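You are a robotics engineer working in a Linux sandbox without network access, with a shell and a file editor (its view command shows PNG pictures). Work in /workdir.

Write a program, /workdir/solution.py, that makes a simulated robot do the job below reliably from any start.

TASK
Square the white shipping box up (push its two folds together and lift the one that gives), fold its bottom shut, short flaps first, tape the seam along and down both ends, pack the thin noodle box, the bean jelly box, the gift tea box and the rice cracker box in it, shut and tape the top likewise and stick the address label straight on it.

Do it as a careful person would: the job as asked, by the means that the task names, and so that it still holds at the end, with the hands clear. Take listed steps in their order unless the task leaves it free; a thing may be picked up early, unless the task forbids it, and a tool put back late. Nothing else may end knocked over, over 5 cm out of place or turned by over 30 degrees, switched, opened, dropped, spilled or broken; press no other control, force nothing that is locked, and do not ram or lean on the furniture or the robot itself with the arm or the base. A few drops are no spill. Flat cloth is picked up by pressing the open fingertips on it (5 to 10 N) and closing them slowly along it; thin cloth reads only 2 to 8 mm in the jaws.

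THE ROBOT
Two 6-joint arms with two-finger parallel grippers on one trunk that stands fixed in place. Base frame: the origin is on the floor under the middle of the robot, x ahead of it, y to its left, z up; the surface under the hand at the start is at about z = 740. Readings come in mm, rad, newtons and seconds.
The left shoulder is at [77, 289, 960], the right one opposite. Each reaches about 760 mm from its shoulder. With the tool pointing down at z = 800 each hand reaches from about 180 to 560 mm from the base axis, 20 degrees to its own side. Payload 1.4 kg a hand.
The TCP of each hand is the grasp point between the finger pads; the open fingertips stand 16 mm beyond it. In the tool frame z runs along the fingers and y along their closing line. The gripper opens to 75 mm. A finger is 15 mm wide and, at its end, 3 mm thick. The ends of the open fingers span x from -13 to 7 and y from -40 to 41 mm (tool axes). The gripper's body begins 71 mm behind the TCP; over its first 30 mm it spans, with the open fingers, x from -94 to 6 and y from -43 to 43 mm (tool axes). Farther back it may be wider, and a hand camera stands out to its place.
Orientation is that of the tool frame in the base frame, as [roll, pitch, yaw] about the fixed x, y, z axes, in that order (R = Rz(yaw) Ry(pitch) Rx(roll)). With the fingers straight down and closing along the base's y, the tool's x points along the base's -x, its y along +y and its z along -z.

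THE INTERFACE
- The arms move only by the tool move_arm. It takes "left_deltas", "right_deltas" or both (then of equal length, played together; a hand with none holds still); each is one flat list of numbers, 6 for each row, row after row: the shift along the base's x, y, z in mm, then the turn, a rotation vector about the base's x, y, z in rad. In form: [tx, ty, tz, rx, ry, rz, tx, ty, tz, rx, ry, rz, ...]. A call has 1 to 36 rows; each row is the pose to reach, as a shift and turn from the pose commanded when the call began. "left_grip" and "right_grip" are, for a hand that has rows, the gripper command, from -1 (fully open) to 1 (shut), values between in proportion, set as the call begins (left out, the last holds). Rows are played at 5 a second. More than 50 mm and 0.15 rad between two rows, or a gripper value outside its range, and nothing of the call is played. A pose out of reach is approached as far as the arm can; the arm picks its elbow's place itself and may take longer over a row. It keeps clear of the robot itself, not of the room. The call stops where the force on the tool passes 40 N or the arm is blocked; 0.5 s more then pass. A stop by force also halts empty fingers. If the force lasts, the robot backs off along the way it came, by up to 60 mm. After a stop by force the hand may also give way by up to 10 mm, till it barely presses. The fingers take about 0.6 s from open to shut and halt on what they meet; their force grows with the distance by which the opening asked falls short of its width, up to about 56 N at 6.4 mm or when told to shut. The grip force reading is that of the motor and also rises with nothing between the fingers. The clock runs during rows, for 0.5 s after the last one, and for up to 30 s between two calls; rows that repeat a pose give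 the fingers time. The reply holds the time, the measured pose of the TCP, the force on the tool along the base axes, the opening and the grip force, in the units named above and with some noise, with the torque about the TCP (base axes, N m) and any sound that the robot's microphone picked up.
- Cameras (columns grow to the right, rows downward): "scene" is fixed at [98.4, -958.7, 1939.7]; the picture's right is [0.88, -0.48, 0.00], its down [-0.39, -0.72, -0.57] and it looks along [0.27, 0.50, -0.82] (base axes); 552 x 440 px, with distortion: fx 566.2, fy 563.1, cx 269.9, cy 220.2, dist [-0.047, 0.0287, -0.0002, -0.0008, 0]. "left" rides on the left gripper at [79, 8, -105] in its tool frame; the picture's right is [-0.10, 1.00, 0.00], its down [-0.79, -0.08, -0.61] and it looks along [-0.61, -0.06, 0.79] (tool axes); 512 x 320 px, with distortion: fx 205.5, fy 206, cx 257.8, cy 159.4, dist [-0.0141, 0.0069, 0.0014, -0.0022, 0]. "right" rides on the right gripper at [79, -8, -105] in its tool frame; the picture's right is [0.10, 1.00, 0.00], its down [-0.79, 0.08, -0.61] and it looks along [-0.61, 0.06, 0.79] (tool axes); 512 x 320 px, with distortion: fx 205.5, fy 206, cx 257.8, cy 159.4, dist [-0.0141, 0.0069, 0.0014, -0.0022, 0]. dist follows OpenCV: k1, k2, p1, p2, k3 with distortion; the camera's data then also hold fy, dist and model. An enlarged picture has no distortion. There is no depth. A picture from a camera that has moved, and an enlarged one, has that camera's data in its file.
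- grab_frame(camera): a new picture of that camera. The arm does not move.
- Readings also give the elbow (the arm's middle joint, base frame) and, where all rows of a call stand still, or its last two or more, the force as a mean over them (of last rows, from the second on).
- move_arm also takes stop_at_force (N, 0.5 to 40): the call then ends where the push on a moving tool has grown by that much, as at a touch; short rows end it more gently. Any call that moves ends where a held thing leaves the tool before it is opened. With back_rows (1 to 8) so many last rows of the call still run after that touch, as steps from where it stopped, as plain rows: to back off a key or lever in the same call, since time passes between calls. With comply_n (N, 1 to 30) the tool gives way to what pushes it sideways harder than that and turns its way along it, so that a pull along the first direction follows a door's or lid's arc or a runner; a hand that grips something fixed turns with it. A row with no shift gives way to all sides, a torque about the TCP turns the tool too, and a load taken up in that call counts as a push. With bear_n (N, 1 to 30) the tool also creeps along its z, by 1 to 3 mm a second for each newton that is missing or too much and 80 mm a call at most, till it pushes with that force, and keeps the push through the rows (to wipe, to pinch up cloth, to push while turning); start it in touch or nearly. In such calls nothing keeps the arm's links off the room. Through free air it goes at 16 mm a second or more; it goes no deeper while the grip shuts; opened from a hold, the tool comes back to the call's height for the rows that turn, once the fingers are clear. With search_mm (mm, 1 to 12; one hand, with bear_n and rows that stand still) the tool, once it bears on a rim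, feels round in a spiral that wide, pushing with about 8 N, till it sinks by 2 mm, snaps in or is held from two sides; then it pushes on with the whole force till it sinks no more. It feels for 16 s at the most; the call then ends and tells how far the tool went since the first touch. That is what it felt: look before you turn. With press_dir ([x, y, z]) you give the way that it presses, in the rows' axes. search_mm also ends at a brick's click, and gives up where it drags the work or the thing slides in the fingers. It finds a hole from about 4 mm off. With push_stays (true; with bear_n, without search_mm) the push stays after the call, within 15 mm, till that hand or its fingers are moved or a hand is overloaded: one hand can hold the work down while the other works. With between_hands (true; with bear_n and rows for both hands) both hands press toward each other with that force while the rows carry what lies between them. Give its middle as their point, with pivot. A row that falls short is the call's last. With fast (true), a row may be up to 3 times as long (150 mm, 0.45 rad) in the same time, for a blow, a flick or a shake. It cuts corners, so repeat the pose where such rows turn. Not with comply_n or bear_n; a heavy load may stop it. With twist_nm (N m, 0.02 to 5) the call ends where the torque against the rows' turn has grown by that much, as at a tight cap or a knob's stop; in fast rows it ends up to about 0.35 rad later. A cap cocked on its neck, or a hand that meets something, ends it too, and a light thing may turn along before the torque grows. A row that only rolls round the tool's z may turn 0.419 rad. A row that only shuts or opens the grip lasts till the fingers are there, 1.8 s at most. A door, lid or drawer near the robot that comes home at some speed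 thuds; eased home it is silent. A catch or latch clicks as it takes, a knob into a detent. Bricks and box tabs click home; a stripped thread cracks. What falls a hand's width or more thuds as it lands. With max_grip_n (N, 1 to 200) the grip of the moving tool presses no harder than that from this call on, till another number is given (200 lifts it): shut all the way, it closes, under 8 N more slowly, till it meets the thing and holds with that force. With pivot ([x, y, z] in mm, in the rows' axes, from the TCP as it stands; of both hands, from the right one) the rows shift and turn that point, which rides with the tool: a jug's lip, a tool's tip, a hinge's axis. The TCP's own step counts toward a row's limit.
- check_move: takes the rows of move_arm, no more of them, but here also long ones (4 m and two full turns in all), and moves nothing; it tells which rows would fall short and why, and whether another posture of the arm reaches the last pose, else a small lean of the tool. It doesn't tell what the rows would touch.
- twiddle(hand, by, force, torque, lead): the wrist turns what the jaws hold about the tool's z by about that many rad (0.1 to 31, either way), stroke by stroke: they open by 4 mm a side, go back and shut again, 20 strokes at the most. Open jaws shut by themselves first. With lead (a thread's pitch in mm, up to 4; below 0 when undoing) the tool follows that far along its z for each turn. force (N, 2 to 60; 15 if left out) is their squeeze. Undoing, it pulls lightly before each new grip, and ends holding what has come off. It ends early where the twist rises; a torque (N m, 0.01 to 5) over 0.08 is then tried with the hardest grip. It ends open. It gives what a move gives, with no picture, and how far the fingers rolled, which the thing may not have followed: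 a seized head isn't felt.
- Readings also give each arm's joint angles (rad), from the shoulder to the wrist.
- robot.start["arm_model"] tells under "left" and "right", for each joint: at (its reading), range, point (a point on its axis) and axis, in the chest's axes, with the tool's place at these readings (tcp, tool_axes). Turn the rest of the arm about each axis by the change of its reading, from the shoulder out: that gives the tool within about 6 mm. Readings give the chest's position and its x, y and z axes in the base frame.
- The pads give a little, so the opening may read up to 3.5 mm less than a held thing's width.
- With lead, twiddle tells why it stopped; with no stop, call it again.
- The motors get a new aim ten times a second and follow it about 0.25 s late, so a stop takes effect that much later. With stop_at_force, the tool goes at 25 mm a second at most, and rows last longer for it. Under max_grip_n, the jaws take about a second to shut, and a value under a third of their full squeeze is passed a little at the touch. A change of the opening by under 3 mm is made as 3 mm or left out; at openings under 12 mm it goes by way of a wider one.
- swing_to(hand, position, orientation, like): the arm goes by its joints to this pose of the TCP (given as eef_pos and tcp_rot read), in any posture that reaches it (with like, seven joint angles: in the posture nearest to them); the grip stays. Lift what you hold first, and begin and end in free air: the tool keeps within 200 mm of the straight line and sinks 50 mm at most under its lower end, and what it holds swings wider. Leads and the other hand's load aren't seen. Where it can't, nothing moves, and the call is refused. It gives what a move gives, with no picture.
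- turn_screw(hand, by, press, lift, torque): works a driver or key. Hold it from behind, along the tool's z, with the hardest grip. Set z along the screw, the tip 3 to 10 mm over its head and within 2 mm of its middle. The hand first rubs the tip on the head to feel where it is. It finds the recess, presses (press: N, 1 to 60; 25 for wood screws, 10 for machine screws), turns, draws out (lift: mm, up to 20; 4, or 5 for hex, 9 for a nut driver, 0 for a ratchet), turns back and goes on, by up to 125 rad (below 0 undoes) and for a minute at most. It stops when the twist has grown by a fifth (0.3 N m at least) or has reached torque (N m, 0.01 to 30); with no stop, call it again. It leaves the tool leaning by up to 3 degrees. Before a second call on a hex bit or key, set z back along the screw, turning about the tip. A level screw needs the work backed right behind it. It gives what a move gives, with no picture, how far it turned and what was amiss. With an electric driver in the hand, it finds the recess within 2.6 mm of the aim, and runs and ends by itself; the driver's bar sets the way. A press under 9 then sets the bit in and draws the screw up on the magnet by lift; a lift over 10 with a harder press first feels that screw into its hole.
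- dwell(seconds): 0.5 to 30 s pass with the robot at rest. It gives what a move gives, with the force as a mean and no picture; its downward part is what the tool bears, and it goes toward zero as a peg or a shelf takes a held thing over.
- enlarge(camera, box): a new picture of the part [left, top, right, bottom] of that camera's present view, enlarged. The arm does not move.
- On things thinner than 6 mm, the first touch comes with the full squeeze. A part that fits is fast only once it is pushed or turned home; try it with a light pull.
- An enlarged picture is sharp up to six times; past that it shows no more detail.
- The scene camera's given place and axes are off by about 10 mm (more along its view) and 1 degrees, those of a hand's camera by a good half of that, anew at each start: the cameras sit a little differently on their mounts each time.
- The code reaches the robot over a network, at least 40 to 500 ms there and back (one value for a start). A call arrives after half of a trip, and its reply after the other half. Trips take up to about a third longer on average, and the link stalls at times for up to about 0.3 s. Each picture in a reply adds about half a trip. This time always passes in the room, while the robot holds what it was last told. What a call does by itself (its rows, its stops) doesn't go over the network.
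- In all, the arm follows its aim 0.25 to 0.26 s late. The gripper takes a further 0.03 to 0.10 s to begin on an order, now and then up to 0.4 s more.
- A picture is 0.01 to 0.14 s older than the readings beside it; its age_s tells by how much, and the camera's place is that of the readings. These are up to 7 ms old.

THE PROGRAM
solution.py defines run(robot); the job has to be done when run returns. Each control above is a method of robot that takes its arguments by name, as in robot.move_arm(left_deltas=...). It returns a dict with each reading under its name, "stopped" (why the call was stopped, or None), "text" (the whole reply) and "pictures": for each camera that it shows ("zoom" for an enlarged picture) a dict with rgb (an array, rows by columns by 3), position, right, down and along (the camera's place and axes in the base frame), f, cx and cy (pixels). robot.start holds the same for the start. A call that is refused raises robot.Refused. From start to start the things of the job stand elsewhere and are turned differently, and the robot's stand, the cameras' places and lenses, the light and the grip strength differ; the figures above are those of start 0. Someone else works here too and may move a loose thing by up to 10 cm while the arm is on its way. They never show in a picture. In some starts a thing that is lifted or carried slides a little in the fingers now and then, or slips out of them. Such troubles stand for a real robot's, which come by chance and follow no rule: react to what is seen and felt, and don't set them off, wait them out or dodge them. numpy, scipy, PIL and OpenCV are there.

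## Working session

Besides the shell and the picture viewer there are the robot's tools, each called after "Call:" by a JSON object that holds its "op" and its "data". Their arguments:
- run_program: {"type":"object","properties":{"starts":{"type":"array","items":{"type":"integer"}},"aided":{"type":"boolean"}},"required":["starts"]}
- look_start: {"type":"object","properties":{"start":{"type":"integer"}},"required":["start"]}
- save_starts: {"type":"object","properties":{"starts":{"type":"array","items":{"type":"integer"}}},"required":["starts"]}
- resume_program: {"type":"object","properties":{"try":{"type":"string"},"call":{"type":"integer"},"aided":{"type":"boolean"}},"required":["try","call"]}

Start 0 reads:
clock: 0.0
left_eef_pos: [315.7, 108.0, 980.1]
left_tcp_rot: [-3.136, 0.0, 3.14]
left_ft_force: [-0.8, 0.2, 0.7]
left_ft_torque: [0.02, 0.01, 0.02]
left_finger_gap: 74.9
left_finger_force: 0.1
left_joint angles: [0.567, 0.319, 0.0, 1.452, 1.367, 1.566, 0.565]
left_elbow: [147.2, 245.0, 1210.9]
right_eef_pos: [332.6, -212.6, 957.9]
right_tcp_rot: [3.135, 0.0, 3.142]
right_ft_force: [-0.6, -0.4, -0.5]
right_ft_torque: [0.01, 0.0, 0.01]
right_finger_gap: 74.9
right_finger_force: 0.0
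right_joint angles: [0.265, 0.216, 0.0, 1.674, 1.251, 1.564, 0.265]
right_elbow: [134.0, -279.9, 1218.0]
chest position: [0.1, -0.2, 959.8]
chest axes: [[1.0, 0.0, 0.0], [0.0, 1.0, 0.0], [0.0, 0.0, 1.0]]
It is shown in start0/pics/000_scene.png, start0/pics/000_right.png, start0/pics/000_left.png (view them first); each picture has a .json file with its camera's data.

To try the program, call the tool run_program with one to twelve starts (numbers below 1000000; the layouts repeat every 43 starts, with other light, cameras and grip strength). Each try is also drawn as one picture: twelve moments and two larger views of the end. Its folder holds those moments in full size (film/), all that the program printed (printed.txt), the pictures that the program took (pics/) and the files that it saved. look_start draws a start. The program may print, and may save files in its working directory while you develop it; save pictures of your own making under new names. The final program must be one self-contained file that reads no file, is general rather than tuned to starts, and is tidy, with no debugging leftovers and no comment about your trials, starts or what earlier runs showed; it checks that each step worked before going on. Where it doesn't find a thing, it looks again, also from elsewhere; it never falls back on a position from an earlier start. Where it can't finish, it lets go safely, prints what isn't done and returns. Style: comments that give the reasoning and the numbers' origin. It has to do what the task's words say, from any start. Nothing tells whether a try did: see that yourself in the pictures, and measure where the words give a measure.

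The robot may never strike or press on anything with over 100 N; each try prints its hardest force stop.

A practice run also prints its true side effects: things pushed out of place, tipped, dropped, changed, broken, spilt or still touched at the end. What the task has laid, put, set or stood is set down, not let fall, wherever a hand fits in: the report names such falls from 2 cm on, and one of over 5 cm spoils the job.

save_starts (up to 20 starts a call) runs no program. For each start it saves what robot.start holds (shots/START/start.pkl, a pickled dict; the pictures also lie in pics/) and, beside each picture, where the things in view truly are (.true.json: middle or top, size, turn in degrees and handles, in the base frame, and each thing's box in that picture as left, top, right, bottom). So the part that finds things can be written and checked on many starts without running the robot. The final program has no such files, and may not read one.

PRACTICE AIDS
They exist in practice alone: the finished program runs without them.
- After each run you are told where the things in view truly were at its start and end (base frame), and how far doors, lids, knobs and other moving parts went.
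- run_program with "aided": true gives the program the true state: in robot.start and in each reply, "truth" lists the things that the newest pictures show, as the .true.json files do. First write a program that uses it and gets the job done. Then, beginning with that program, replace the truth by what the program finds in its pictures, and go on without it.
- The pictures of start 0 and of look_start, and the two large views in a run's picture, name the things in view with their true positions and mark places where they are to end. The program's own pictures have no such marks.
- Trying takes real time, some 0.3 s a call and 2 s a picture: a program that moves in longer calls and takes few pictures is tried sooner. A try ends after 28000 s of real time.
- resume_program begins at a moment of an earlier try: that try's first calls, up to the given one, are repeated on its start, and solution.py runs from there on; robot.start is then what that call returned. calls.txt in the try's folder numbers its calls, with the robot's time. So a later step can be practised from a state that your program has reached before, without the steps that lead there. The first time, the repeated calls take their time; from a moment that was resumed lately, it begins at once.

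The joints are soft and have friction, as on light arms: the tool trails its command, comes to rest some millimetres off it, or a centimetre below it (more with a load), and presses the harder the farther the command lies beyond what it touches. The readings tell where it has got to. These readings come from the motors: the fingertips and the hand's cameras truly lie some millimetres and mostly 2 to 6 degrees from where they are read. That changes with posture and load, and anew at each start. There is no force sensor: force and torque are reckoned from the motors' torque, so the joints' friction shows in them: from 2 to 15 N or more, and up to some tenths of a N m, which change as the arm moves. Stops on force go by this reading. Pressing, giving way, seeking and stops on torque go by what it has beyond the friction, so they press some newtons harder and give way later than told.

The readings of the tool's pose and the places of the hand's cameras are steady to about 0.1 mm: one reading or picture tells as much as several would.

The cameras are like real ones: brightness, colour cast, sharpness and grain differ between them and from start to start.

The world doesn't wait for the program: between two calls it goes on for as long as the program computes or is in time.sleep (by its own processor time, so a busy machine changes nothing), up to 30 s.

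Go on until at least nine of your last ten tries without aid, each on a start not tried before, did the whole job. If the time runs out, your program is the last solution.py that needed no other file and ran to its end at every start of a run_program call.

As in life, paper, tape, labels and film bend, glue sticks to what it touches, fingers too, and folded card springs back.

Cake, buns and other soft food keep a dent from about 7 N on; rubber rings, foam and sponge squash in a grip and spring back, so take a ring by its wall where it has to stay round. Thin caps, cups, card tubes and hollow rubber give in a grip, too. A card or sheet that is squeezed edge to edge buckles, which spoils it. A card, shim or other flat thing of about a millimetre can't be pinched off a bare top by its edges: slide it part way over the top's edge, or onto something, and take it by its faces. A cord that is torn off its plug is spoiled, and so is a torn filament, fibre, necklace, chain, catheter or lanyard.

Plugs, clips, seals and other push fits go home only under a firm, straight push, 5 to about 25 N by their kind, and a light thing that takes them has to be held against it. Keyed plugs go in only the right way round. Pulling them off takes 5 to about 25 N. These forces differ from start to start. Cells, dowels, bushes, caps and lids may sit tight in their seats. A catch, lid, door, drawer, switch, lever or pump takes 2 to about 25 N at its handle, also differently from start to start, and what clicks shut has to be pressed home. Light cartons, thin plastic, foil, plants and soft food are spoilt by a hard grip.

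```bash
cd /workdir; ls -laR . | head -50; nproc; free -g; python3 -c "import cv2, numpy, scipy; print(cv2.__version__, numpy.__version__, scipy.__version__)"; for f in start0/pics/*.json; do echo $f; cat $f; echo; done
```

```text
.:
total 16
drwxr-xr-x  4 agent agent 4096 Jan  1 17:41 .
drwxr-xr-x 22 root  root  4096 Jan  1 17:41 ..
drwxr-xr-x  2 agent agent 4096 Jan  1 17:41 pics
drwxr-xr-x  3 agent agent 4096 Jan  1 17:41 start0

./pics:
total 8
drwxr-xr-x 2 agent agent 4096 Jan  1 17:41 .
drwxr-xr-x 4 agent agent 4096 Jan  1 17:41 ..

./start0:
total 12
drwxr-xr-x 3 agent agent 4096 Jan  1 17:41 .
drwxr-xr-x 4 agent agent 4096 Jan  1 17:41 ..
drwxr-xr-x 2 agent agent 4096 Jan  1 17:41 pics

./start0/pics:
total 876
drwxr-xr-x 2 agent agent   4096 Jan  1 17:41 .
drwxr-xr-x 3 agent agent   4096 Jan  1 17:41 ..
-rw-r--r-- 1 agent agent    276 Jan  1  1970 000_left.json
-rw-r--r-- 1 agent agent 267203 Jan  1  1970 000_left.png
-rw-r--r-- 1 agent agent    274 Jan  1  1970 000_right.json
-rw-r--r-- 1 agent agent 272432 Jan  1  1970 000_right.png
-rw-r--r-- 1 agent agent    275 Jan  1  1970 000_scene.json
-rw-r--r-- 1 agent agent 328534 Jan  1  1970 000_scene.png
2
               total        used        free      shared  buff/cache   available
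Mem:               3           0           3           0           0           3
Swap:              0           0           0
4.12.0 2.3.5 1.16.1
start0/pics/000_left.json
{"position": [236.2, 115.4, 1085.0], "right": [0.0988, 0.9951, -0.0057], "down": [0.7872, -0.0747, 0.6122], "along": [0.6087, -0.065, -0.7907], "f": 205.5, "cx": 257.8, "cy": 159.4, "fy": 206.0, "dist": [-0.0141, 0.0069, 0.0014, -0.0022, 0], "model": "radial", "age_s": 0.024}
start0/pics/000_right.json
{"position": [253.8, -221.3, 1062.0], "right": [-0.098, 0.9952, 0.0073], "down": [0.7874, 0.073, 0.6122], "along": [0.6086, 0.0657, -0.7907], "f": 205.5, "cx": 257.8, "cy": 159.4, "fy": 206.0, "dist": [-0.0141, 0.0069, 0.0014, -0.0022, 0], "model": "radial", "age_s": 0.023}
start0/pics/000_scene.json
{"position": [98.4, -958.7, 1939.7], "right": [0.8791, -0.4766, 0.0], "down": [-0.3912, -0.7215, -0.5713], "along": [0.2723, 0.5022, -0.8207], "f": 566.2, "cx": 269.9, "cy": 220.2, "fy": 563.1, "dist": [-0.047, 0.0287, -0.0002, -0.0008, 0], "model": "radial", "age_s": 0.022}
```

View /workdir/start0/pics/000_scene.png

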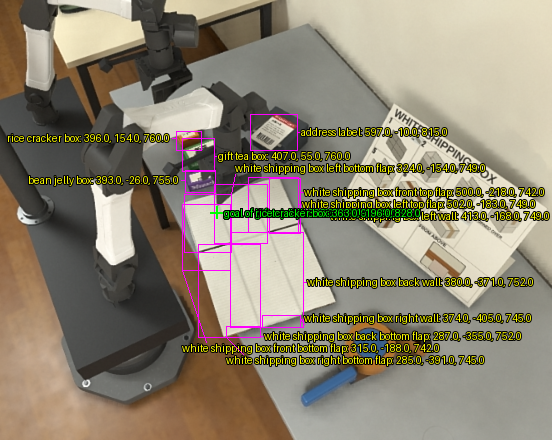

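View /workdir/start0/pics/000_right.png

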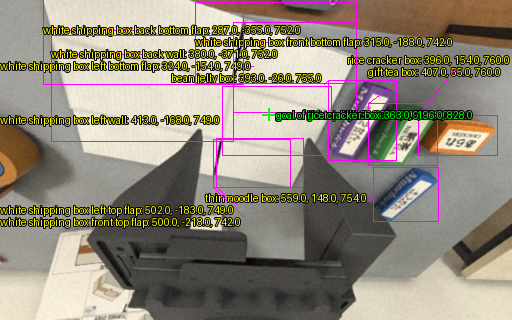

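View /workdir/start0/pics/000_left.png

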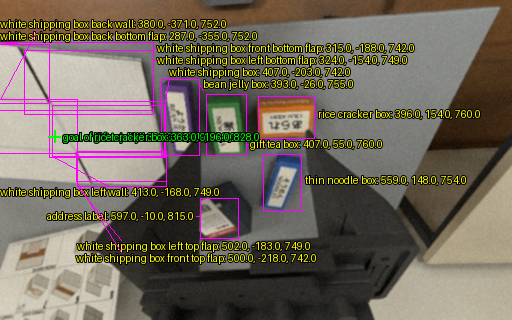

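Call:
{"op": "save_starts", "data": {"starts": [0,1,2,3,4,5,6,7,8,9,10,11,12,13,14,15,16,17,18,19]}}

```text
shots/0: start.pkl, pics/000_scene.true.json, pics/000_right.true.json, pics/000_left.true.json
shots/1: start.pkl, pics/000_scene.true.json, pics/000_right.true.json, pics/000_left.true.json
shots/2: start.pkl, pics/000_scene.true.json, pics/000_right.true.json, pics/000_left.true.json
shots/3: start.pkl, pics/000_scene.true.json, pics/000_right.true.json, pics/000_left.true.json
shots/4: start.pkl, pics/000_scene.true.json, pics/000_right.true.json, pics/000_left.true.json
shots/5: start.pkl, pics/000_scene.true.json, pics/000_right.true.json, pics/000_left.true.json
shots/6: start.pkl, pics/000_scene.true.json, pics/000_right.true.json, pics/000_left.true.json
shots/7: start.pkl, pics/000_scene.true.json, pics/000_right.true.json, pics/000_left.true.json
shots/8: start.pkl, pics/000_scene.true.json, pics/000_right.true.json, pics/000_left.true.json
shots/9: start.pkl, pics/000_scene.true.json, pics/000_right.true.json, pics/000_left.true.json
shots/10: start.pkl, pics/000_scene.true.json, pics/000_right.true.json, pics/000_left.true.json
shots/11: start.pkl, pics/000_scene.true.json, pics/000_right.true.json, pics/000_left.true.json
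shots/12: start.pkl, pics/000_scene.true.json, pics/000_right.true.json, pics/000_left.true.json
shots/13: start.pkl, pics/000_scene.true.json, pics/000_right.true.json, pics/000_left.true.json
shots/14: start.pkl, pics/000_scene.true.json, pics/000_right.true.json, pics/000_left.true.json
shots/15: start.pkl, pics/000_scene.true.json, pics/000_right.true.json, pics/000_left.true.json
shots/16: start.pkl, pics/000_scene.true.json, pics/000_right.true.json, pics/000_left.true.json
shots/17: start.pkl, pics/000_scene.true.json, pics/000_right.true.json, pics/000_left.true.json
shots/18: start.pkl, pics/000_scene.true.json, pics/000_right.true.json, pics/000_left.true.json
shots/19: start.pkl, pics/000_scene.true.json, pics/000_right.true.json, pics/000_left.true.json
```

```bash
cd /workdir; ls shots/0 shots/0/pics; python3 -c "
import json
d=json.load(open('shots/0/pics/000_scene.true.json'))
print(type(d))
for t in (d if isinstance(d,list) else d.items()): print(t)
import pickle
s=pickle.load(open('shots/0/start.pkl','rb'))
for k,v in s.items():
    if k!='pictures': print(k,':',v)
print({k:{a:b for a,b in v.items() if a!='rgb'} for k,v in s['pictures'].items()})
"
```

```text
shots/0:
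pics
start.pkl

shots/0/pics:
000_left.json
000_left.png
000_left.true.json
000_right.json
000_right.png
000_right.true.json
000_scene.json
000_scene.png
000_scene.true.json
<class 'dict'>
('time_s', 0.0)
('things', [{'name': 'white shipping box', 'centre': [407.0, -203.0, 742.0], 'size': [240.0, 101.0, 4.0], 'yaw': -99.0, 'tilt': 0, 'foot_top_z': [740.0, 743.0]}, {'name': 'thin noodle box', 'centre': [559.0, 148.0, 754.0], 'size': [140.0, 48.0, 28.0], 'yaw': -15.0, 'tilt': 0, 'foot_top_z': [740.0, 768.0]}, {'name': 'white shipping box inside', 'top': [363.0, -196.0, 828.0], 'size': [228.0, 158.0], 'yaw': -99.0}, {'name': 'bean jelly box', 'centre': [393.0, -26.0, 755.0], 'size': [130.0, 40.0, 30.0], 'yaw': -8.0, 'tilt': 0, 'foot_top_z': [740.0, 770.0], 'box': [185, 170, 215, 192]}, {'name': 'gift tea box', 'centre': [407.0, 55.0, 760.0], 'size': [100.0, 52.0, 40.0], 'yaw': -1.0, 'tilt': 0, 'foot_top_z': [740.0, 780.0], 'box': [182, 138, 214, 171]}, {'name': 'rice cracker box', 'centre': [396.0, 154.0, 760.0], 'size': [90.0, 54.0, 40.0], 'yaw': -90.0, 'tilt': 0, 'foot_top_z': [740.0, 780.0], 'box': [176, 131, 201, 150]}, {'name': 'address label', 'centre': [597.0, -10.0, 815.0], 'size': [76.0, 114.0, 0.0], 'yaw': -67.0, 'tilt': 0, 'foot_top_z': [814.0, 816.0], 'box': [250, 114, 297, 150]}, {'name': 'white shipping box left bottom flap', 'centre': [324.0, -154.0, 749.0], 'handles': [[286.0, -175.0, 750.0]], 'moves': 'turns', 'axis': [-0.16, -0.99, 0.03], 'pivot': [367.0, -161.0, 749.0], 'now': 0.0, 'shut_open': [90.0, 0.0], 'box': [184, 194, 231, 252]}, {'name': 'white shipping box front bottom flap', 'centre': [315.0, -188.0, 742.0], 'handles': [[287.0, -144.0, 742.0]], 'moves': 'turns', 'axis': [0.16, 0.99, 0.0], 'pivot': [357.0, -195.0, 742.0], 'now': 0.0, 'shut_open':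 [90.0, 0.0], 'box': [182, 204, 230, 270]}, {'name': 'white shipping box left wall', 'centre': [413.0, -168.0, 749.0], 'moves': 'turns', 'axis': [-0.99, 0.16, 0.0], 'pivot': [399.0, -252.0, 750.0], 'now': 2.0, 'shut_open': [90.0, 0.0], 'box': [214, 184, 267, 243]}, {'name': 'white shipping box back bottom flap', 'centre': [287.0, -355.0, 752.0], 'handles': [[247.0, -388.0, 752.0]], 'moves': 'turns', 'axis': [-0.16, -0.99, 0.0], 'pivot': [330.0, -362.0, 752.0], 'now': 0.0, 'shut_open': [90.0, 0.0], 'box': [198, 244, 260, 337]}, {'name': 'white shipping box back wall', 'centre': [380.0, -371.0, 752.0], 'moves': 'turns', 'axis': [-0.99, 0.16, 0.0], 'pivot': [360.0, -489.0, 750.0], 'now': 178.0, 'shut_open': [90.0, 0.0], 'box': [230, 232, 303, 327]}, {'name': 'white shipping box left top flap', 'centre': [502.0, -183.0, 749.0], 'handles': [[536.0, -188.0, 749.0]], 'moves': 'turns', 'axis': [0.16, 0.99, -0.03], 'pivot': [459.0, -176.0, 749.0], 'now': 0.0, 'shut_open': [90.0, 0.0], 'box': [248, 177, 298, 232]}, {'name': 'white shipping box front top flap', 'centre': [500.0, -218.0, 742.0], 'handles': [[534.0, -224.0, 742.0]], 'moves': 'turns', 'axis': [-0.16, -0.99, 0.0], 'pivot': [457.0, -211.0, 742.0], 'now': 0.0, 'shut_open': [90.0, 0.0], 'box': [269, 178, 300, 233]}, {'name': 'white shipping box right bottom flap', 'centre': [285.0, -391.0, 745.0], 'handles': [[256.0, -358.0, 744.0]], 'moves': 'turns', 'axis': [0.16, 0.99, -0.03], 'pivot': [328.0, -398.0, 745.0], 'now': -0.0, 'shut_open': [90.0, 0.0], 'box': [226, 326, 260, 337]}, {'name': 'white shipping box right wall', 'centre': [374.0, -405.0, 745.0], 'moves': 'turns', 'axis': [-0.99, 0.16, 0.0], 'pivot': [388.0, -321.0, 743.0], 'now': 2.0, 'shut_open': [90.0, 0.0], 'box': [262, 315, 300, 327]}])
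stopped : None
text : clock: 0.0
left_eef_pos: [315.7, 108.0, 980.1]
left_tcp_rot: [-3.136, 0.0, 3.14]
left_ft_force: [-0.8, 0.2, 0.7]
left_ft_torque: [0.02, 0.01, 0.02]
left_finger_gap: 74.9
left_finger_force: 0.1
left_joint angles: [0.567, 0.319, 0.0, 1.452, 1.367, 1.566, 0.565]
left_elbow: [147.2, 245.0, 1210.9]
right_eef_pos: [332.6, -212.6, 957.9]
right_tcp_rot: [3.135, 0.0, 3.142]
right_ft_force: [-0.6, -0.4, -0.5]
right_ft_torque: [0.01, 0.0, 0.01]
right_finger_gap: 74.9
right_finger_force: 0.0
right_joint angles: [0.265, 0.216, 0.0, 1.674, 1.251, 1.564, 0.265]
right_elbow: [134.0, -279.9, 1218.0]
chest position: [0.1, -0.2, 959.8]
chest axes: [[1.0, 0.0, 0.0], [0.0, 1.0, 0.0], [0.0, 0.0, 1.0]]
clock : 0.0
left_eef_pos : [315.7, 108.0, 980.1]
left_tcp_rot : [-3.136, 0.0, 3.14]
left_ft_force : [-0.8, 0.2, 0.7]
left_ft_torque : [0.02, 0.01, 0.02]
left_finger_gap : 74.9
left_finger_force : 0.1
left_joint angles : [0.567, 0.319, 0.0, 1.452, 1.367, 1.566, 0.565]
left_elbow : [147.2, 245.0, 1210.9]
right_eef_pos : [332.6, -212.6, 957.9]
right_tcp_rot : [3.135, 0.0, 3.142]
right_ft_force : [-0.6, -0.4, -0.5]
right_ft_torque : [0.01, 0.0, 0.01]
right_finger_gap : 74.9
right_finger_force : 0.0
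right_joint angles : [0.265, 0.216, 0.0, 1.674, 1.251, 1.564, 0.265]
right_elbow : [134.0, -279.9, 1218.0]
chest position : [0.1, -0.2, 959.8]
chest axes : [[1.0, 0.0, 0.0], [0.0, 1.0, 0.0], [0.0, 0.0, 1.0]]
arm_model : {'left': {'at': [0.56793, 0.32027, 0.0, 1.45142, 1.36729, 1.56608, 0.56566], 'range': [[-2.58309, 3.01942], [-1.53589, 2.05949], [0.0, 0.0], [0.03491, 3.05433], [-1.53589, 1.53589], [0.03491, 3.10669], [-2.05949, 2.05949]], 'point': [[60.0, 300.0, -40.9], [76.8, 289.2, 0.0], [76.8, 289.2, 0.0], [146.9, 244.5, 250.6], [359.4, 108.9, 260.5], [392.9, 87.6, 186.6], [359.5, 108.7, 151.2]], 'axis': [[0.0, 0.0, -1.0], [0.5379, 0.843, 0.0], [0.0, 0.0, 0.0], [0.5379, 0.843, 0.0], [0.5379, 0.843, 0.0], [0.843, -0.5379, 0.0026], [0.0003, 0.0053, 1.0]], 'slides': [False, False, False, False, False, False, False], 'tcp': [315.5, 108.1, 20.2], 'tool_axes': [[-1.0, 0.0022, 0.0003], [0.0022, 1.0, -0.0053], [-0.0003, -0.0053, -1.0]]}, 'right': {'at': [0.26512, 0.21572, 0.0, 1.6736, 1.25088, 1.56364, 0.26494], 'range': [[-2.58309, 3.01942], [-1.53589, 2.05949], [0.0, 0.0], [0.03491, 3.05433], [-1.53589, 1.53589], [0.03491, 3.10669], [-2.05949, 2.05949]], 'point': [[60.0, -300.0, -40.9], [79.3, -294.7, 0.0], [79.3, -294.7, 0.0], [133.8, -279.9, 257.9], [376.5, -214.0, 238.1], [414.7, -203.7, 164.2], [376.6, -213.8, 128.8]], 'axis': [[0.0, 0.0, 1.0], [-0.262, 0.9651, 0.0], [0.0, 0.0, 0.0], [-0.262, 0.9651, 0.0], [-0.262, 0.9651, 0.0], [-0.9651, -0.262, -0.0014], [-0.0005, 0.0073, -1.0]], 'slides': [False, False, False, False, False, False, False], 'tcp': [332.5, -212.8, -2.1], 'tool_axes': [[-1.0, -0.0001, 0.0005], [-0.0001, 1.0, 0.0073], [-0.0005, 0.0073, -1.0]]}}
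{'scene': {'position': array([  98.4, -958.7, 1939.7]), 'right': array([ 0.8791, -0.4766,  0.    ]), 'down': array([-0.3912, -0.7215, -0.5713]), 'along': array([ 0.2723,  0.5022, -0.8207]), 'f': 566.2, 'cx': 269.9, 'cy': 220.2, 'fy': 563.1, 'dist': array([-0.047 ,  0.0287, -0.0002, -0.0008,  0.    ]), 'model': 'radial', 'age_s': 0.022}, 'right': {'position': array([ 253.8, -221.3, 1062. ]), 'right': array([-0.098 ,  0.9952,  0.0073]), 'down': array([0.7874, 0.073 , 0.6122]), 'along': array([ 0.6086,  0.0657, -0.7907]), 'f': 205.5, 'cx': 257.8, 'cy': 159.4, 'fy': 206.0, 'dist': array([-0.0141,  0.0069,  0.0014, -0.0022,  0.    ]), 'model': 'radial', 'age_s': 0.023}, 'left': {'position': array([ 236.2,  115.4, 1085. ]), 'right': array([ 0.0988,  0.9951, -0.0057]), 'down': array([ 0.7872, -0.0747,  0.6122]), 'along': array([ 0.6087, -0.065 , -0.7907]), 'f': 205.5, 'cx': 257.8, 'cy': 159.4, 'fy': 206.0, 'dist': array([-0.0141,  0.0069,  0.0014, -0.0022,  0.    ]), 'model': 'radial', 'age_s': 0.024}}
```

```bash
cd /workdir; mkdir -p v; python3 -c "
import cv2,numpy as np
ims=[cv2.imread(f'shots/{i}/pics/000_scene.png') for i in range(12)]
cv2.imwrite('v/a.png',np.vstack([np.hstack(ims[i*3:i*3+3]) for i in range(3)]))
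cv2.imwrite('v/b.png',cv2.resize(ims[0],None,fx=2.5,fy=2.5,interpolation=cv2.INTER_CUBIC))
"
```

```text
(no output)
```

View /workdir/v/a.png

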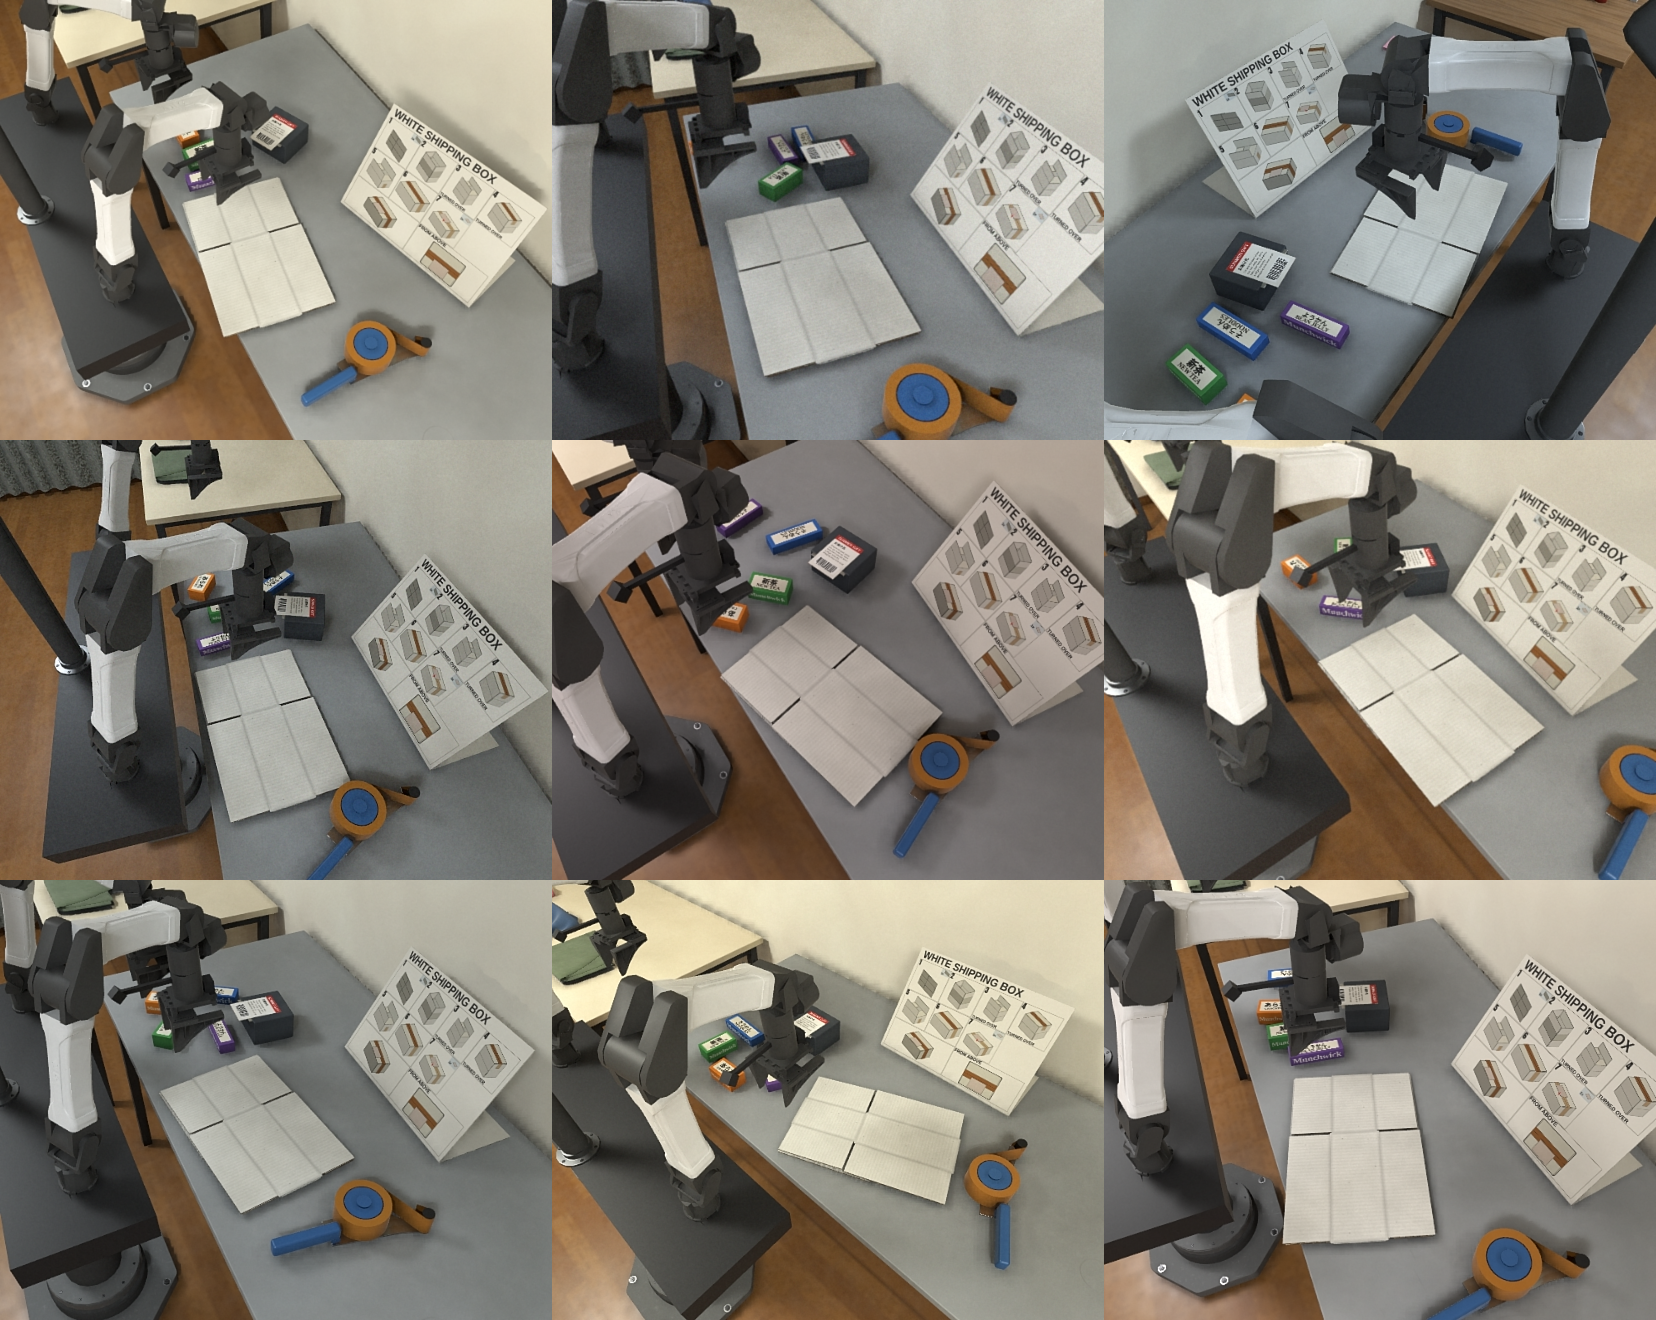

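View /workdir/v/b.png

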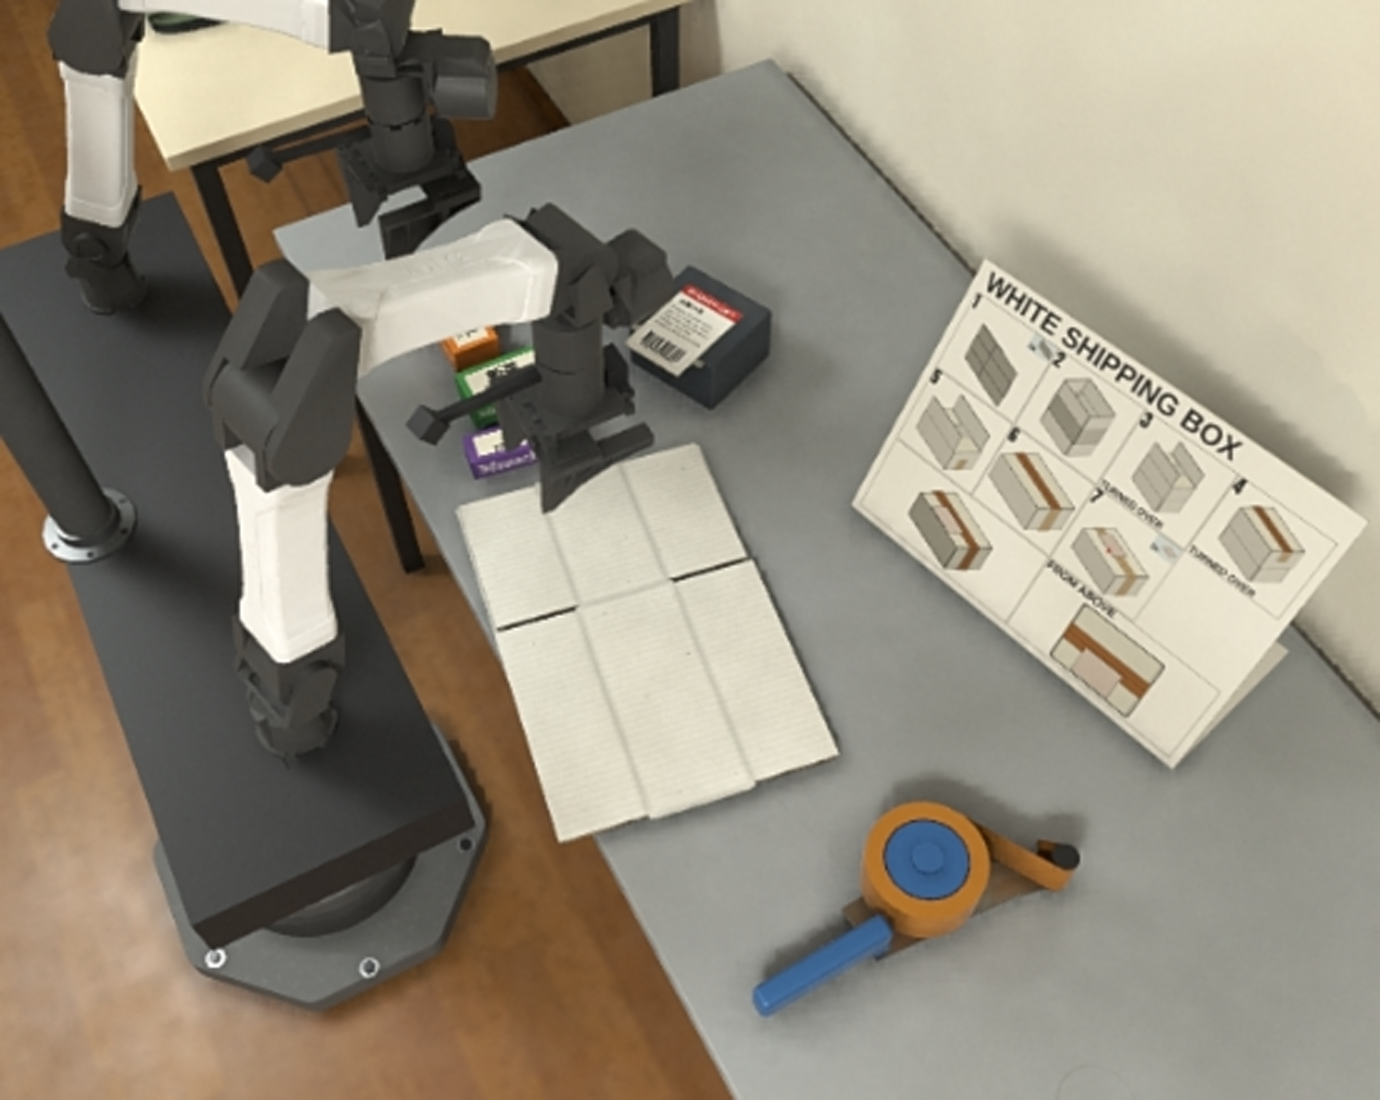

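```bash
cd /workdir; python3 -c "
import json,pickle
for i in range(20):
    T={}
    for c in ['scene','left','right']:
        d=json.load(open(f'shots/{i}/pics/000_{c}.true.json'))
        for t in d['things']: T[t['name']]=t
    s=pickle.load(open(f'shots/{i}/start.pkl','rb'))
    print('==',i,s['chest position'],s['pictures']['scene']['position'],s['pictures']['scene']['f'],s['pictures']['scene']['rgb'].shape, s['pictures']['left']['f'],s['pictures']['left']['rgb'].shape)
    for n,t in T.items():
        if 'flap' in n or 'wall' in n: continue
        print('   ',n,t.get('centre',t.get('top')),t['size'],t['yaw'],t.get('foot_top_z'))
"
cat > solution.py <<'EOF'
import numpy as np, cv2
def run(robot):
    print(robot.start.get('truth'))
    for box in ([335,95,552,315],[340,100,450,200],[430,130,552,250],[340,170,450,270],[400,200,500,310],[290,305,445,415],[240,95,320,170]):
        r=robot.enlarge(camera='scene',box=box)
        print(r['text'], r['pictures']['zoom']['rgb'].shape)
EOF
```

```text
== 0 [0.1, -0.2, 959.8] [  98.4 -958.7 1939.7] 566.2 (440, 552, 3) 205.5 (320, 512, 3)
    white shipping box [407.0, -203.0, 742.0] [240.0, 101.0, 4.0] -99.0 [740.0, 743.0]
    thin noodle box [559.0, 148.0, 754.0] [140.0, 48.0, 28.0] -15.0 [740.0, 768.0]
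    white shipping box inside [363.0, -196.0, 828.0] [228.0, 158.0] -99.0 None
    bean jelly box [393.0, -26.0, 755.0] [130.0, 40.0, 30.0] -8.0 [740.0, 770.0]
    gift tea box [407.0, 55.0, 760.0] [100.0, 52.0, 40.0] -1.0 [740.0, 780.0]
    rice cracker box [396.0, 154.0, 760.0] [90.0, 54.0, 40.0] -90.0 [740.0, 780.0]
    address label [597.0, -10.0, 815.0] [76.0, 114.0, 0.0] -67.0 [814.0, 816.0]
== 1 [0.1, -0.0, 959.9] [ 266.8 -769.9 1423.8] 471.3 (440, 552, 3) 205.5 (320, 512, 3)
    white shipping box [440.0, -65.0, 742.0] [240.0, 101.0, 4.0] -90.0 [740.0, 743.0]
    thin noodle box [561.0, 299.0, 754.0] [140.0, 48.0, 28.0] 87.0 [740.0, 768.0]
    white shipping box inside [395.0, -65.0, 828.0] [228.0, 158.0] -90.0 None
    bean jelly box [492.0, 275.0, 755.0] [130.0, 40.0, 30.0] 95.0 [740.0, 770.0]
    gift tea box [454.0, 138.0, 760.0] [100.0, 52.0, 40.0] -148.0 [740.0, 780.0]
    rice cracker box [305.0, 336.0, 760.0] [90.0, 54.0, 40.0] -66.0 [740.0, 780.0]
    address label [575.0, 150.0, 815.0] [76.0, 114.0, 0.0] -90.0 [814.0, 816.0]
== 2 [0.1, 0.1, 960.1] [  -4.1  412.1 1680.8] 549.5 (440, 552, 3) 205.5 (320, 512, 3)
    white shipping box [353.0, -236.0, 742.0] [240.0, 101.0, 4.0] -79.0 [740.0, 743.0]
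    thin noodle box [529.0, 124.0, 754.0] [140.0, 48.0, 28.0] 3.0 [740.0, 768.0]
    white shipping box inside [310.0, -244.0, 828.0] [228.0, 158.0] -79.0 None
    bean jelly box [408.0, 23.0, 755.0] [130.0, 40.0, 30.0] -171.0 [740.0, 770.0]
    gift tea box [516.0, 228.0, 760.0] [100.0, 52.0, 40.0] 176.0 [740.0, 780.0]
    rice cracker box [364.0, 233.0, 760.0] [90.0, 54.0, 40.0] -177.0 [740.0, 780.0]
    address label [554.0, 1.0, 815.0] [76.0, 114.0, 0.0] -76.0 [814.0, 816.0]
    label feeder [579.0, 7.0, 777.0] [120.0, 118.0, 75.0] -76.0 [740.0, 815.0]
== 3 [0.0, -0.1, 960.0] [ 261.1 -648.3 1592.7] 386.8 (440, 552, 3) 205.5 (320, 512, 3)
    thin noodle box [514.0, 259.0, 754.0] [140.0, 48.0, 28.0] -147.0 [740.0, 768.0]
    white shipping box inside [319.0, -133.0, 828.0] [228.0, 158.0] -87.0 None
    bean jelly box [308.0, 61.0, 755.0] [130.0, 40.0, 30.0] 8.0 [740.0, 770.0]
    gift tea box [341.0, 178.0, 760.0] [100.0, 52.0, 40.0] 3.0 [740.0, 780.0]
    rice cracker box [289.0, 296.0, 760.0] [90.0, 54.0, 40.0] -120.0 [740.0, 780.0]
    address label [529.0, 90.0, 815.0] [76.0, 114.0, 0.0] -110.0 [814.0, 816.0]
== 4 [-0.1, -0.1, 960.1] [ 247.  -665.  1664.1] 474.2 (440, 552, 3) 205.5 (320, 512, 3)
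    white shipping box [461.0, -236.0, 742.0] [240.0, 101.0, 4.0] -78.0 [740.0, 743.0]
    thin noodle box [654.0, 105.0, 754.0] [140.0, 48.0, 28.0] 172.0 [740.0, 768.0]
    white shipping box inside [417.0, -245.0, 828.0] [228.0, 158.0] -78.0 None
    bean jelly box [566.0, 243.0, 755.0] [130.0, 40.0, 30.0] -169.0 [740.0, 770.0]
    gift tea box [514.0, -11.0, 760.0] [100.0, 52.0, 40.0] -47.0 [740.0, 780.0]
    rice cracker box [389.0, -20.0, 760.0] [90.0, 54.0, 40.0] 130.0 [740.0, 780.0]
    address label [675.0, -54.0, 815.0] [76.0, 114.0, 0.0] -74.0 [814.0, 816.0]
    label feeder [700.0, -47.0, 777.0] [120.0, 118.0, 75.0] -74.0 [740.0, 815.0]
== 5 [0.2, -0.0, 959.8] [  38.3 -685.3 1485.4] 433.3 (440, 552, 3) 205.5 (320, 512, 3)
    thin noodle box [676.0, 191.0, 754.0] [140.0, 48.0, 28.0] -104.0 [740.0, 768.0]
    white shipping box inside [387.0, -211.0, 828.0] [228.0, 158.0] -91.0 None
    bean jelly box [446.0, 11.0, 755.0] [130.0, 40.0, 30.0] -48.0 [740.0, 770.0]
    gift tea box [560.0, 198.0, 760.0] [100.0, 52.0, 40.0] -123.0 [740.0, 780.0]
    rice cracker box [419.0, 204.0, 760.0] [90.0, 54.0, 40.0] 93.0 [740.0, 780.0]
    address label [641.0, 10.0, 815.0] [76.0, 114.0, 0.0] -116.0 [814.0, 816.0]
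== 6 [-0.1, 0.1, 959.8] [   95.6 -1012.7  1682.4] 566.2 (440, 552, 3) 205.5 (320, 512, 3)
    white shipping box [429.0, -125.0, 742.0] [240.0, 101.0, 4.0] -85.0 [740.0, 743.0]
    thin noodle box [547.0, 296.0, 754.0] [140.0, 48.0, 28.0] -35.0 [740.0, 768.0]
    white shipping box inside [385.0, -130.0, 828.0] [228.0, 158.0] -85.0 None
    bean jelly box [497.0, 115.0, 755.0] [130.0, 40.0, 30.0] -96.0 [740.0, 770.0]
    gift tea box [378.0, 176.0, 760.0] [100.0, 52.0, 40.0] -133.0 [740.0, 780.0]
    rice cracker box [403.0, 304.0, 760.0] [90.0, 54.0, 40.0] -33.0 [740.0, 780.0]
    address label [593.0, 104.0, 815.0] [76.0, 114.0, 0.0] -96.0 [814.0, 816.0]
== 7 [0.1, 0.1, 959.9] [ -25.  -710.6 1567.5] 405.4 (440, 552, 3) 205.5 (320, 512, 3)
    white shipping box [457.0, -307.0, 742.0] [240.0, 101.0, 4.0] -68.0 [740.0, 743.0]
    thin noodle box [522.0, 159.0, 754.0] [140.0, 48.0, 28.0] -94.0 [740.0, 768.0]
    white shipping box inside [416.0, -324.0, 828.0] [228.0, 158.0] -68.0 None
    bean jelly box [450.0, -38.0, 755.0] [130.0, 40.0, 30.0] 62.0 [740.0, 770.0]
    gift tea box [414.0, 150.0, 760.0] [100.0, 52.0, 40.0] -7.0 [740.0, 780.0]
    rice cracker box [359.0, 34.0, 760.0] [90.0, 54.0, 40.0] -89.0 [740.0, 780.0]
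    address label [617.0, -22.0, 815.0] [76.0, 114.0, 0.0] -90.0 [814.0, 816.0]
== 8 [-0.1, 0.0, 960.0] [ 267.8 -852.4 1550.6] 469.4 (440, 552, 3) 205.5 (320, 512, 3)
    white shipping box [447.0, -252.0, 742.0] [240.0, 101.0, 4.0] -108.0 [740.0, 743.0]
    thin noodle box [452.0, 276.0, 754.0] [140.0, 48.0, 28.0] 167.0 [740.0, 768.0]
    white shipping box inside [405.0, -238.0, 828.0] [228.0, 158.0] -108.0 None
    bean jelly box [426.0, -40.0, 755.0] [130.0, 40.0, 30.0] -8.0 [740.0, 770.0]
    gift tea box [378.0, 38.0, 760.0] [100.0, 52.0, 40.0] -7.0 [740.0, 780.0]
    rice cracker box [370.0, 136.0, 760.0] [90.0, 54.0, 40.0] -20.0 [740.0, 780.0]
    address label [562.0, 60.0, 815.0] [76.0, 114.0, 0.0] -107.0 [814.0, 816.0]
== 9 [0.1, 0.2, 960.1] [ -45.2 -788.6 1408.1] 493.8 (440, 552, 3) 205.5 (320, 512, 3)
    thin noodle box [551.0, 170.0, 754.0] [140.0, 48.0, 28.0] -151.0 [740.0, 768.0]
    white shipping box inside [370.0, -297.0, 828.0] [228.0, 158.0] -59.0 None
    bean jelly box [376.0, -35.0, 755.0] [130.0, 40.0, 30.0] -1.0 [740.0, 770.0]
    gift tea box [414.0, 69.0, 760.0] [100.0, 52.0, 40.0] -98.0 [740.0, 780.0]
    rice cracker box [425.0, 187.0, 760.0] [90.0, 54.0, 40.0] 93.0 [740.0, 780.0]
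    address label [575.0, 29.0, 815.0] [76.0, 114.0, 0.0] -121.0 [814.0, 816.0]
    label feeder [597.0, 16.0, 777.0] [120.0, 118.0, 75.0] -121.0 [740.0, 815.0]
== 10 [-0.2, 0.1, 960.0] [ -195.3 -1232.9  2024.9] 566.2 (440, 552, 3) 205.5 (320, 512, 3)
    white shipping box [349.0, -160.0, 742.0] [240.0, 101.0, 4.0] -60.0 [740.0, 743.0]
    thin noodle box [376.0, 233.0, 754.0] [140.0, 48.0, 28.0] 94.0 [740.0, 768.0]
    white shipping box inside [310.0, -182.0, 828.0] [228.0, 158.0] -60.0 None
    bean jelly box [349.0, 37.0, 755.0] [130.0, 40.0, 30.0] -176.0 [740.0, 770.0]
    gift tea box [253.0, 143.0, 760.0] [100.0, 52.0, 40.0] -60.0 [740.0, 780.0]
    rice cracker box [259.0, 290.0, 760.0] [90.0, 54.0, 40.0] -1.0 [740.0, 780.0]
    address label [513.0, 51.0, 815.0] [76.0, 114.0, 0.0] -97.0 [814.0, 816.0]
== 11 [0.1, 0.1, 960.1] [ -249.3 -1415.8  1723.1] 566.2 (440, 552, 3) 205.5 (320, 512, 3)
    white shipping box [307.0, -112.0, 742.0] [240.0, 101.0, 4.0] -90.0 [740.0, 743.0]
    thin noodle box [395.0, 262.0, 754.0] [140.0, 48.0, 28.0] -92.0 [740.0, 768.0]
    white shipping box inside [263.0, -112.0, 828.0] [228.0, 158.0] -90.0 None
    bean jelly box [299.0, 49.0, 755.0] [130.0, 40.0, 30.0] -3.0 [740.0, 770.0]
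    gift tea box [325.0, 127.0, 760.0] [100.0, 52.0, 40.0] -168.0 [740.0, 780.0]
    rice cracker box [238.0, 310.0, 760.0] [90.0, 54.0, 40.0] 134.0 [740.0, 780.0]
    address label [513.0, 44.0, 815.0] [76.0, 114.0, 0.0] -78.0 [814.0, 816.0]
== 12 [0.0, -0.0, 960.0] [   22.5 -1003.6  1679.2] 566.2 (440, 552, 3) 205.5 (320, 512, 3)
    white shipping box [405.0, -116.0, 742.0] [240.0, 101.0, 4.0] -90.0 [740.0, 743.0]
    thin noodle box [509.0, 268.0, 754.0] [140.0, 48.0, 28.0] -21.0 [740.0, 768.0]
    white shipping box inside [361.0, -117.0, 828.0] [228.0, 158.0] -90.0 None
    bean jelly box [321.0, 53.0, 755.0] [130.0, 40.0, 30.0] 8.0 [740.0, 770.0]
    gift tea box [362.0, 197.0, 760.0] [100.0, 52.0, 40.0] 124.0 [740.0, 780.0]
    rice cracker box [297.0, 309.0, 760.0] [90.0, 54.0, 40.0] -16.0 [740.0, 780.0]
    address label [497.0, 94.0, 815.0] [76.0, 114.0, 0.0] -77.0 [814.0, 816.0]
    label feeder [523.0, 99.0, 777.0] [120.0, 118.0, 75.0] -77.0 [740.0, 815.0]
== 13 [0.1, 0.1, 959.9] [ 172.4 -882.7 1472. ] 512.8 (440, 552, 3) 205.5 (320, 512, 3)
    white shipping box [394.0, -205.0, 742.0] [240.0, 101.0, 4.0] -109.0 [740.0, 743.0]
    thin noodle box [533.0, 170.0, 754.0] [140.0, 48.0, 28.0] -4.0 [740.0, 768.0]
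    white shipping box inside [352.0, -191.0, 828.0] [228.0, 158.0] -109.0 None
    bean jelly box [396.0, 6.0, 755.0] [130.0, 40.0, 30.0] -1.0 [740.0, 770.0]
    gift tea box [306.0, 94.0, 760.0] [100.0, 52.0, 40.0] -30.0 [740.0, 780.0]
    rice cracker box [291.0, 202.0, 760.0] [90.0, 54.0, 40.0] -14.0 [740.0, 780.0]
    address label [527.0, 42.0, 815.0] [76.0, 114.0, 0.0] -77.0 [814.0, 816.0]
    label feeder [553.0, 48.0, 777.0] [120.0, 118.0, 75.0] -77.0 [740.0, 815.0]
== 14 [-0.0, 0.0, 959.9] [ 219.9 -761.  1558.9] 376.3 (440, 552, 3) 205.5 (320, 512, 3)
    thin noodle box [431.0, 194.0, 754.0] [140.0, 48.0, 28.0] -46.0 [740.0, 768.0]
    white shipping box inside [429.0, -257.0, 828.0] [228.0, 158.0] -73.0 None
    bean jelly box [429.0, -35.0, 755.0] [130.0, 40.0, 30.0] 17.0 [740.0, 770.0]
    gift tea box [476.0, 62.0, 760.0] [100.0, 52.0, 40.0] 159.0 [740.0, 780.0]
    rice cracker box [596.0, 232.0, 760.0] [90.0, 54.0, 40.0] -65.0 [740.0, 780.0]
    address label [678.0, -18.0, 815.0] [76.0, 114.0, 0.0] -63.0 [814.0, 816.0]
== 15 [0.0, -0.2, 960.2] [ 180.5 -848.2 1381.2] 482.7 (440, 552, 3) 205.5 (320, 512, 3)
    white shipping box [366.0, -122.0, 742.0] [240.0, 101.0, 4.0] -72.0 [740.0, 743.0]
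    thin noodle box [613.0, 292.0, 754.0] [140.0, 48.0, 28.0] -110.0 [740.0, 768.0]
    white shipping box inside [323.0, -135.0, 828.0] [228.0, 158.0] -72.0 None
    bean jelly box [473.0, 97.0, 755.0] [130.0, 40.0, 30.0] 0.0 [740.0, 770.0]
    gift tea box [441.0, 201.0, 760.0] [100.0, 52.0, 40.0] -29.0 [740.0, 780.0]
    rice cracker box [332.0, 335.0, 760.0] [90.0, 54.0, 40.0] -109.0 [740.0, 780.0]
    address label [632.0, 54.0, 815.0] [76.0, 114.0, 0.0] -66.0 [814.0, 816.0]
    label feeder [655.0, 65.0, 777.0] [120.0, 118.0, 75.0] -66.0 [740.0, 815.0]
== 16 [-0.1, -0.2, 959.9] [ 370.8 -600.7 1620.7] 412.3 (440, 552, 3) 205.5 (320, 512, 3)
    white shipping box [476.0, -47.0, 742.0] [240.0, 101.0, 4.0] -89.0 [740.0, 743.0]
    thin noodle box [470.0, 366.0, 754.0] [140.0, 48.0, 28.0] -1.0 [740.0, 768.0]
    white shipping box inside [432.0, -48.0, 828.0] [228.0, 158.0] -89.0 None
    bean jelly box [503.0, 143.0, 755.0] [130.0, 40.0, 30.0] -2.0 [740.0, 770.0]
    gift tea box [548.0, 232.0, 760.0] [100.0, 52.0, 40.0] 93.0 [740.0, 780.0]
    rice cracker box [623.0, 327.0, 760.0] [90.0, 54.0, 40.0] -177.0 [740.0, 780.0]
    address label [651.0, 160.0, 815.0] [76.0, 114.0, 0.0] -109.0 [814.0, 816.0]
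== 17 [0.0, -0.0, 960.1] [ 272.  -788.9 1506.6] 466.2 (440, 552, 3) 205.5 (320, 512, 3)
    white shipping box [440.0, -165.0, 742.0] [240.0, 101.0, 4.0] -90.0 [740.0, 743.0]
    thin noodle box [478.0, 221.0, 754.0] [140.0, 48.0, 28.0] 88.0 [740.0, 768.0]
    white shipping box inside [395.0, -165.0, 828.0] [228.0, 158.0] -90.0 None
    bean jelly box [385.0, 20.0, 755.0] [130.0, 40.0, 30.0] 2.0 [740.0, 770.0]
    gift tea box [370.0, 98.0, 760.0] [100.0, 52.0, 40.0] -2.0 [740.0, 780.0]
    rice cracker box [363.0, 246.0, 760.0] [90.0, 54.0, 40.0] -54.0 [740.0, 780.0]
    address label [575.0, 50.0, 815.0] [76.0, 114.0, 0.0] -90.0 [814.0, 816.0]
== 18 [0.0, 0.0, 959.9] [ 206.6 -720.4 1398. ] 458.8 (440, 552, 3) 205.5 (320, 512, 3)
    white shipping box [419.0, -82.0, 742.0] [240.0, 101.0, 4.0] -101.0 [740.0, 743.0]
    thin noodle box [472.0, 221.0, 754.0] [140.0, 48.0, 28.0] -5.0 [740.0, 768.0]
    white shipping box inside [375.0, -74.0, 828.0] [228.0, 158.0] -101.0 None
    bean jelly box [417.0, 124.0, 755.0] [130.0, 40.0, 30.0] -26.0 [740.0, 770.0]
    gift tea box [291.0, 204.0, 760.0] [100.0, 52.0, 40.0] -107.0 [740.0, 780.0]
    rice cracker box [422.0, 320.0, 760.0] [90.0, 54.0, 40.0] -172.0 [740.0, 780.0]
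    address label [561.0, 116.0, 815.0] [76.0, 114.0, 0.0] -90.0 [814.0, 816.0]
== 19 [0.1, -0.1, 960.0] [  -44.3 -1077.2  1661.9] 566.2 (440, 552, 3) 205.5 (320, 512, 3)
    white shipping box [493.0, -170.0, 742.0] [240.0, 101.0, 4.0] -84.0 [740.0, 743.0]
    thin noodle box [644.0, 245.0, 754.0] [140.0, 48.0, 28.0] 74.0 [740.0, 768.0]
    white shipping box inside [449.0, -174.0, 828.0] [228.0, 158.0] -84.0 None
    bean jelly box [520.0, 67.0, 755.0] [130.0, 40.0, 30.0] 77.0 [740.0, 770.0]
    gift tea box [355.0, 114.0, 760.0] [100.0, 52.0, 40.0] 8.0 [740.0, 780.0]
    rice cracker box [431.0, 331.0, 760.0] [90.0, 54.0, 40.0] 100.0 [740.0, 780.0]
    address label [607.0, 39.0, 815.0] [76.0, 114.0, 0.0] -87.0 [814.0, 816.0]
```

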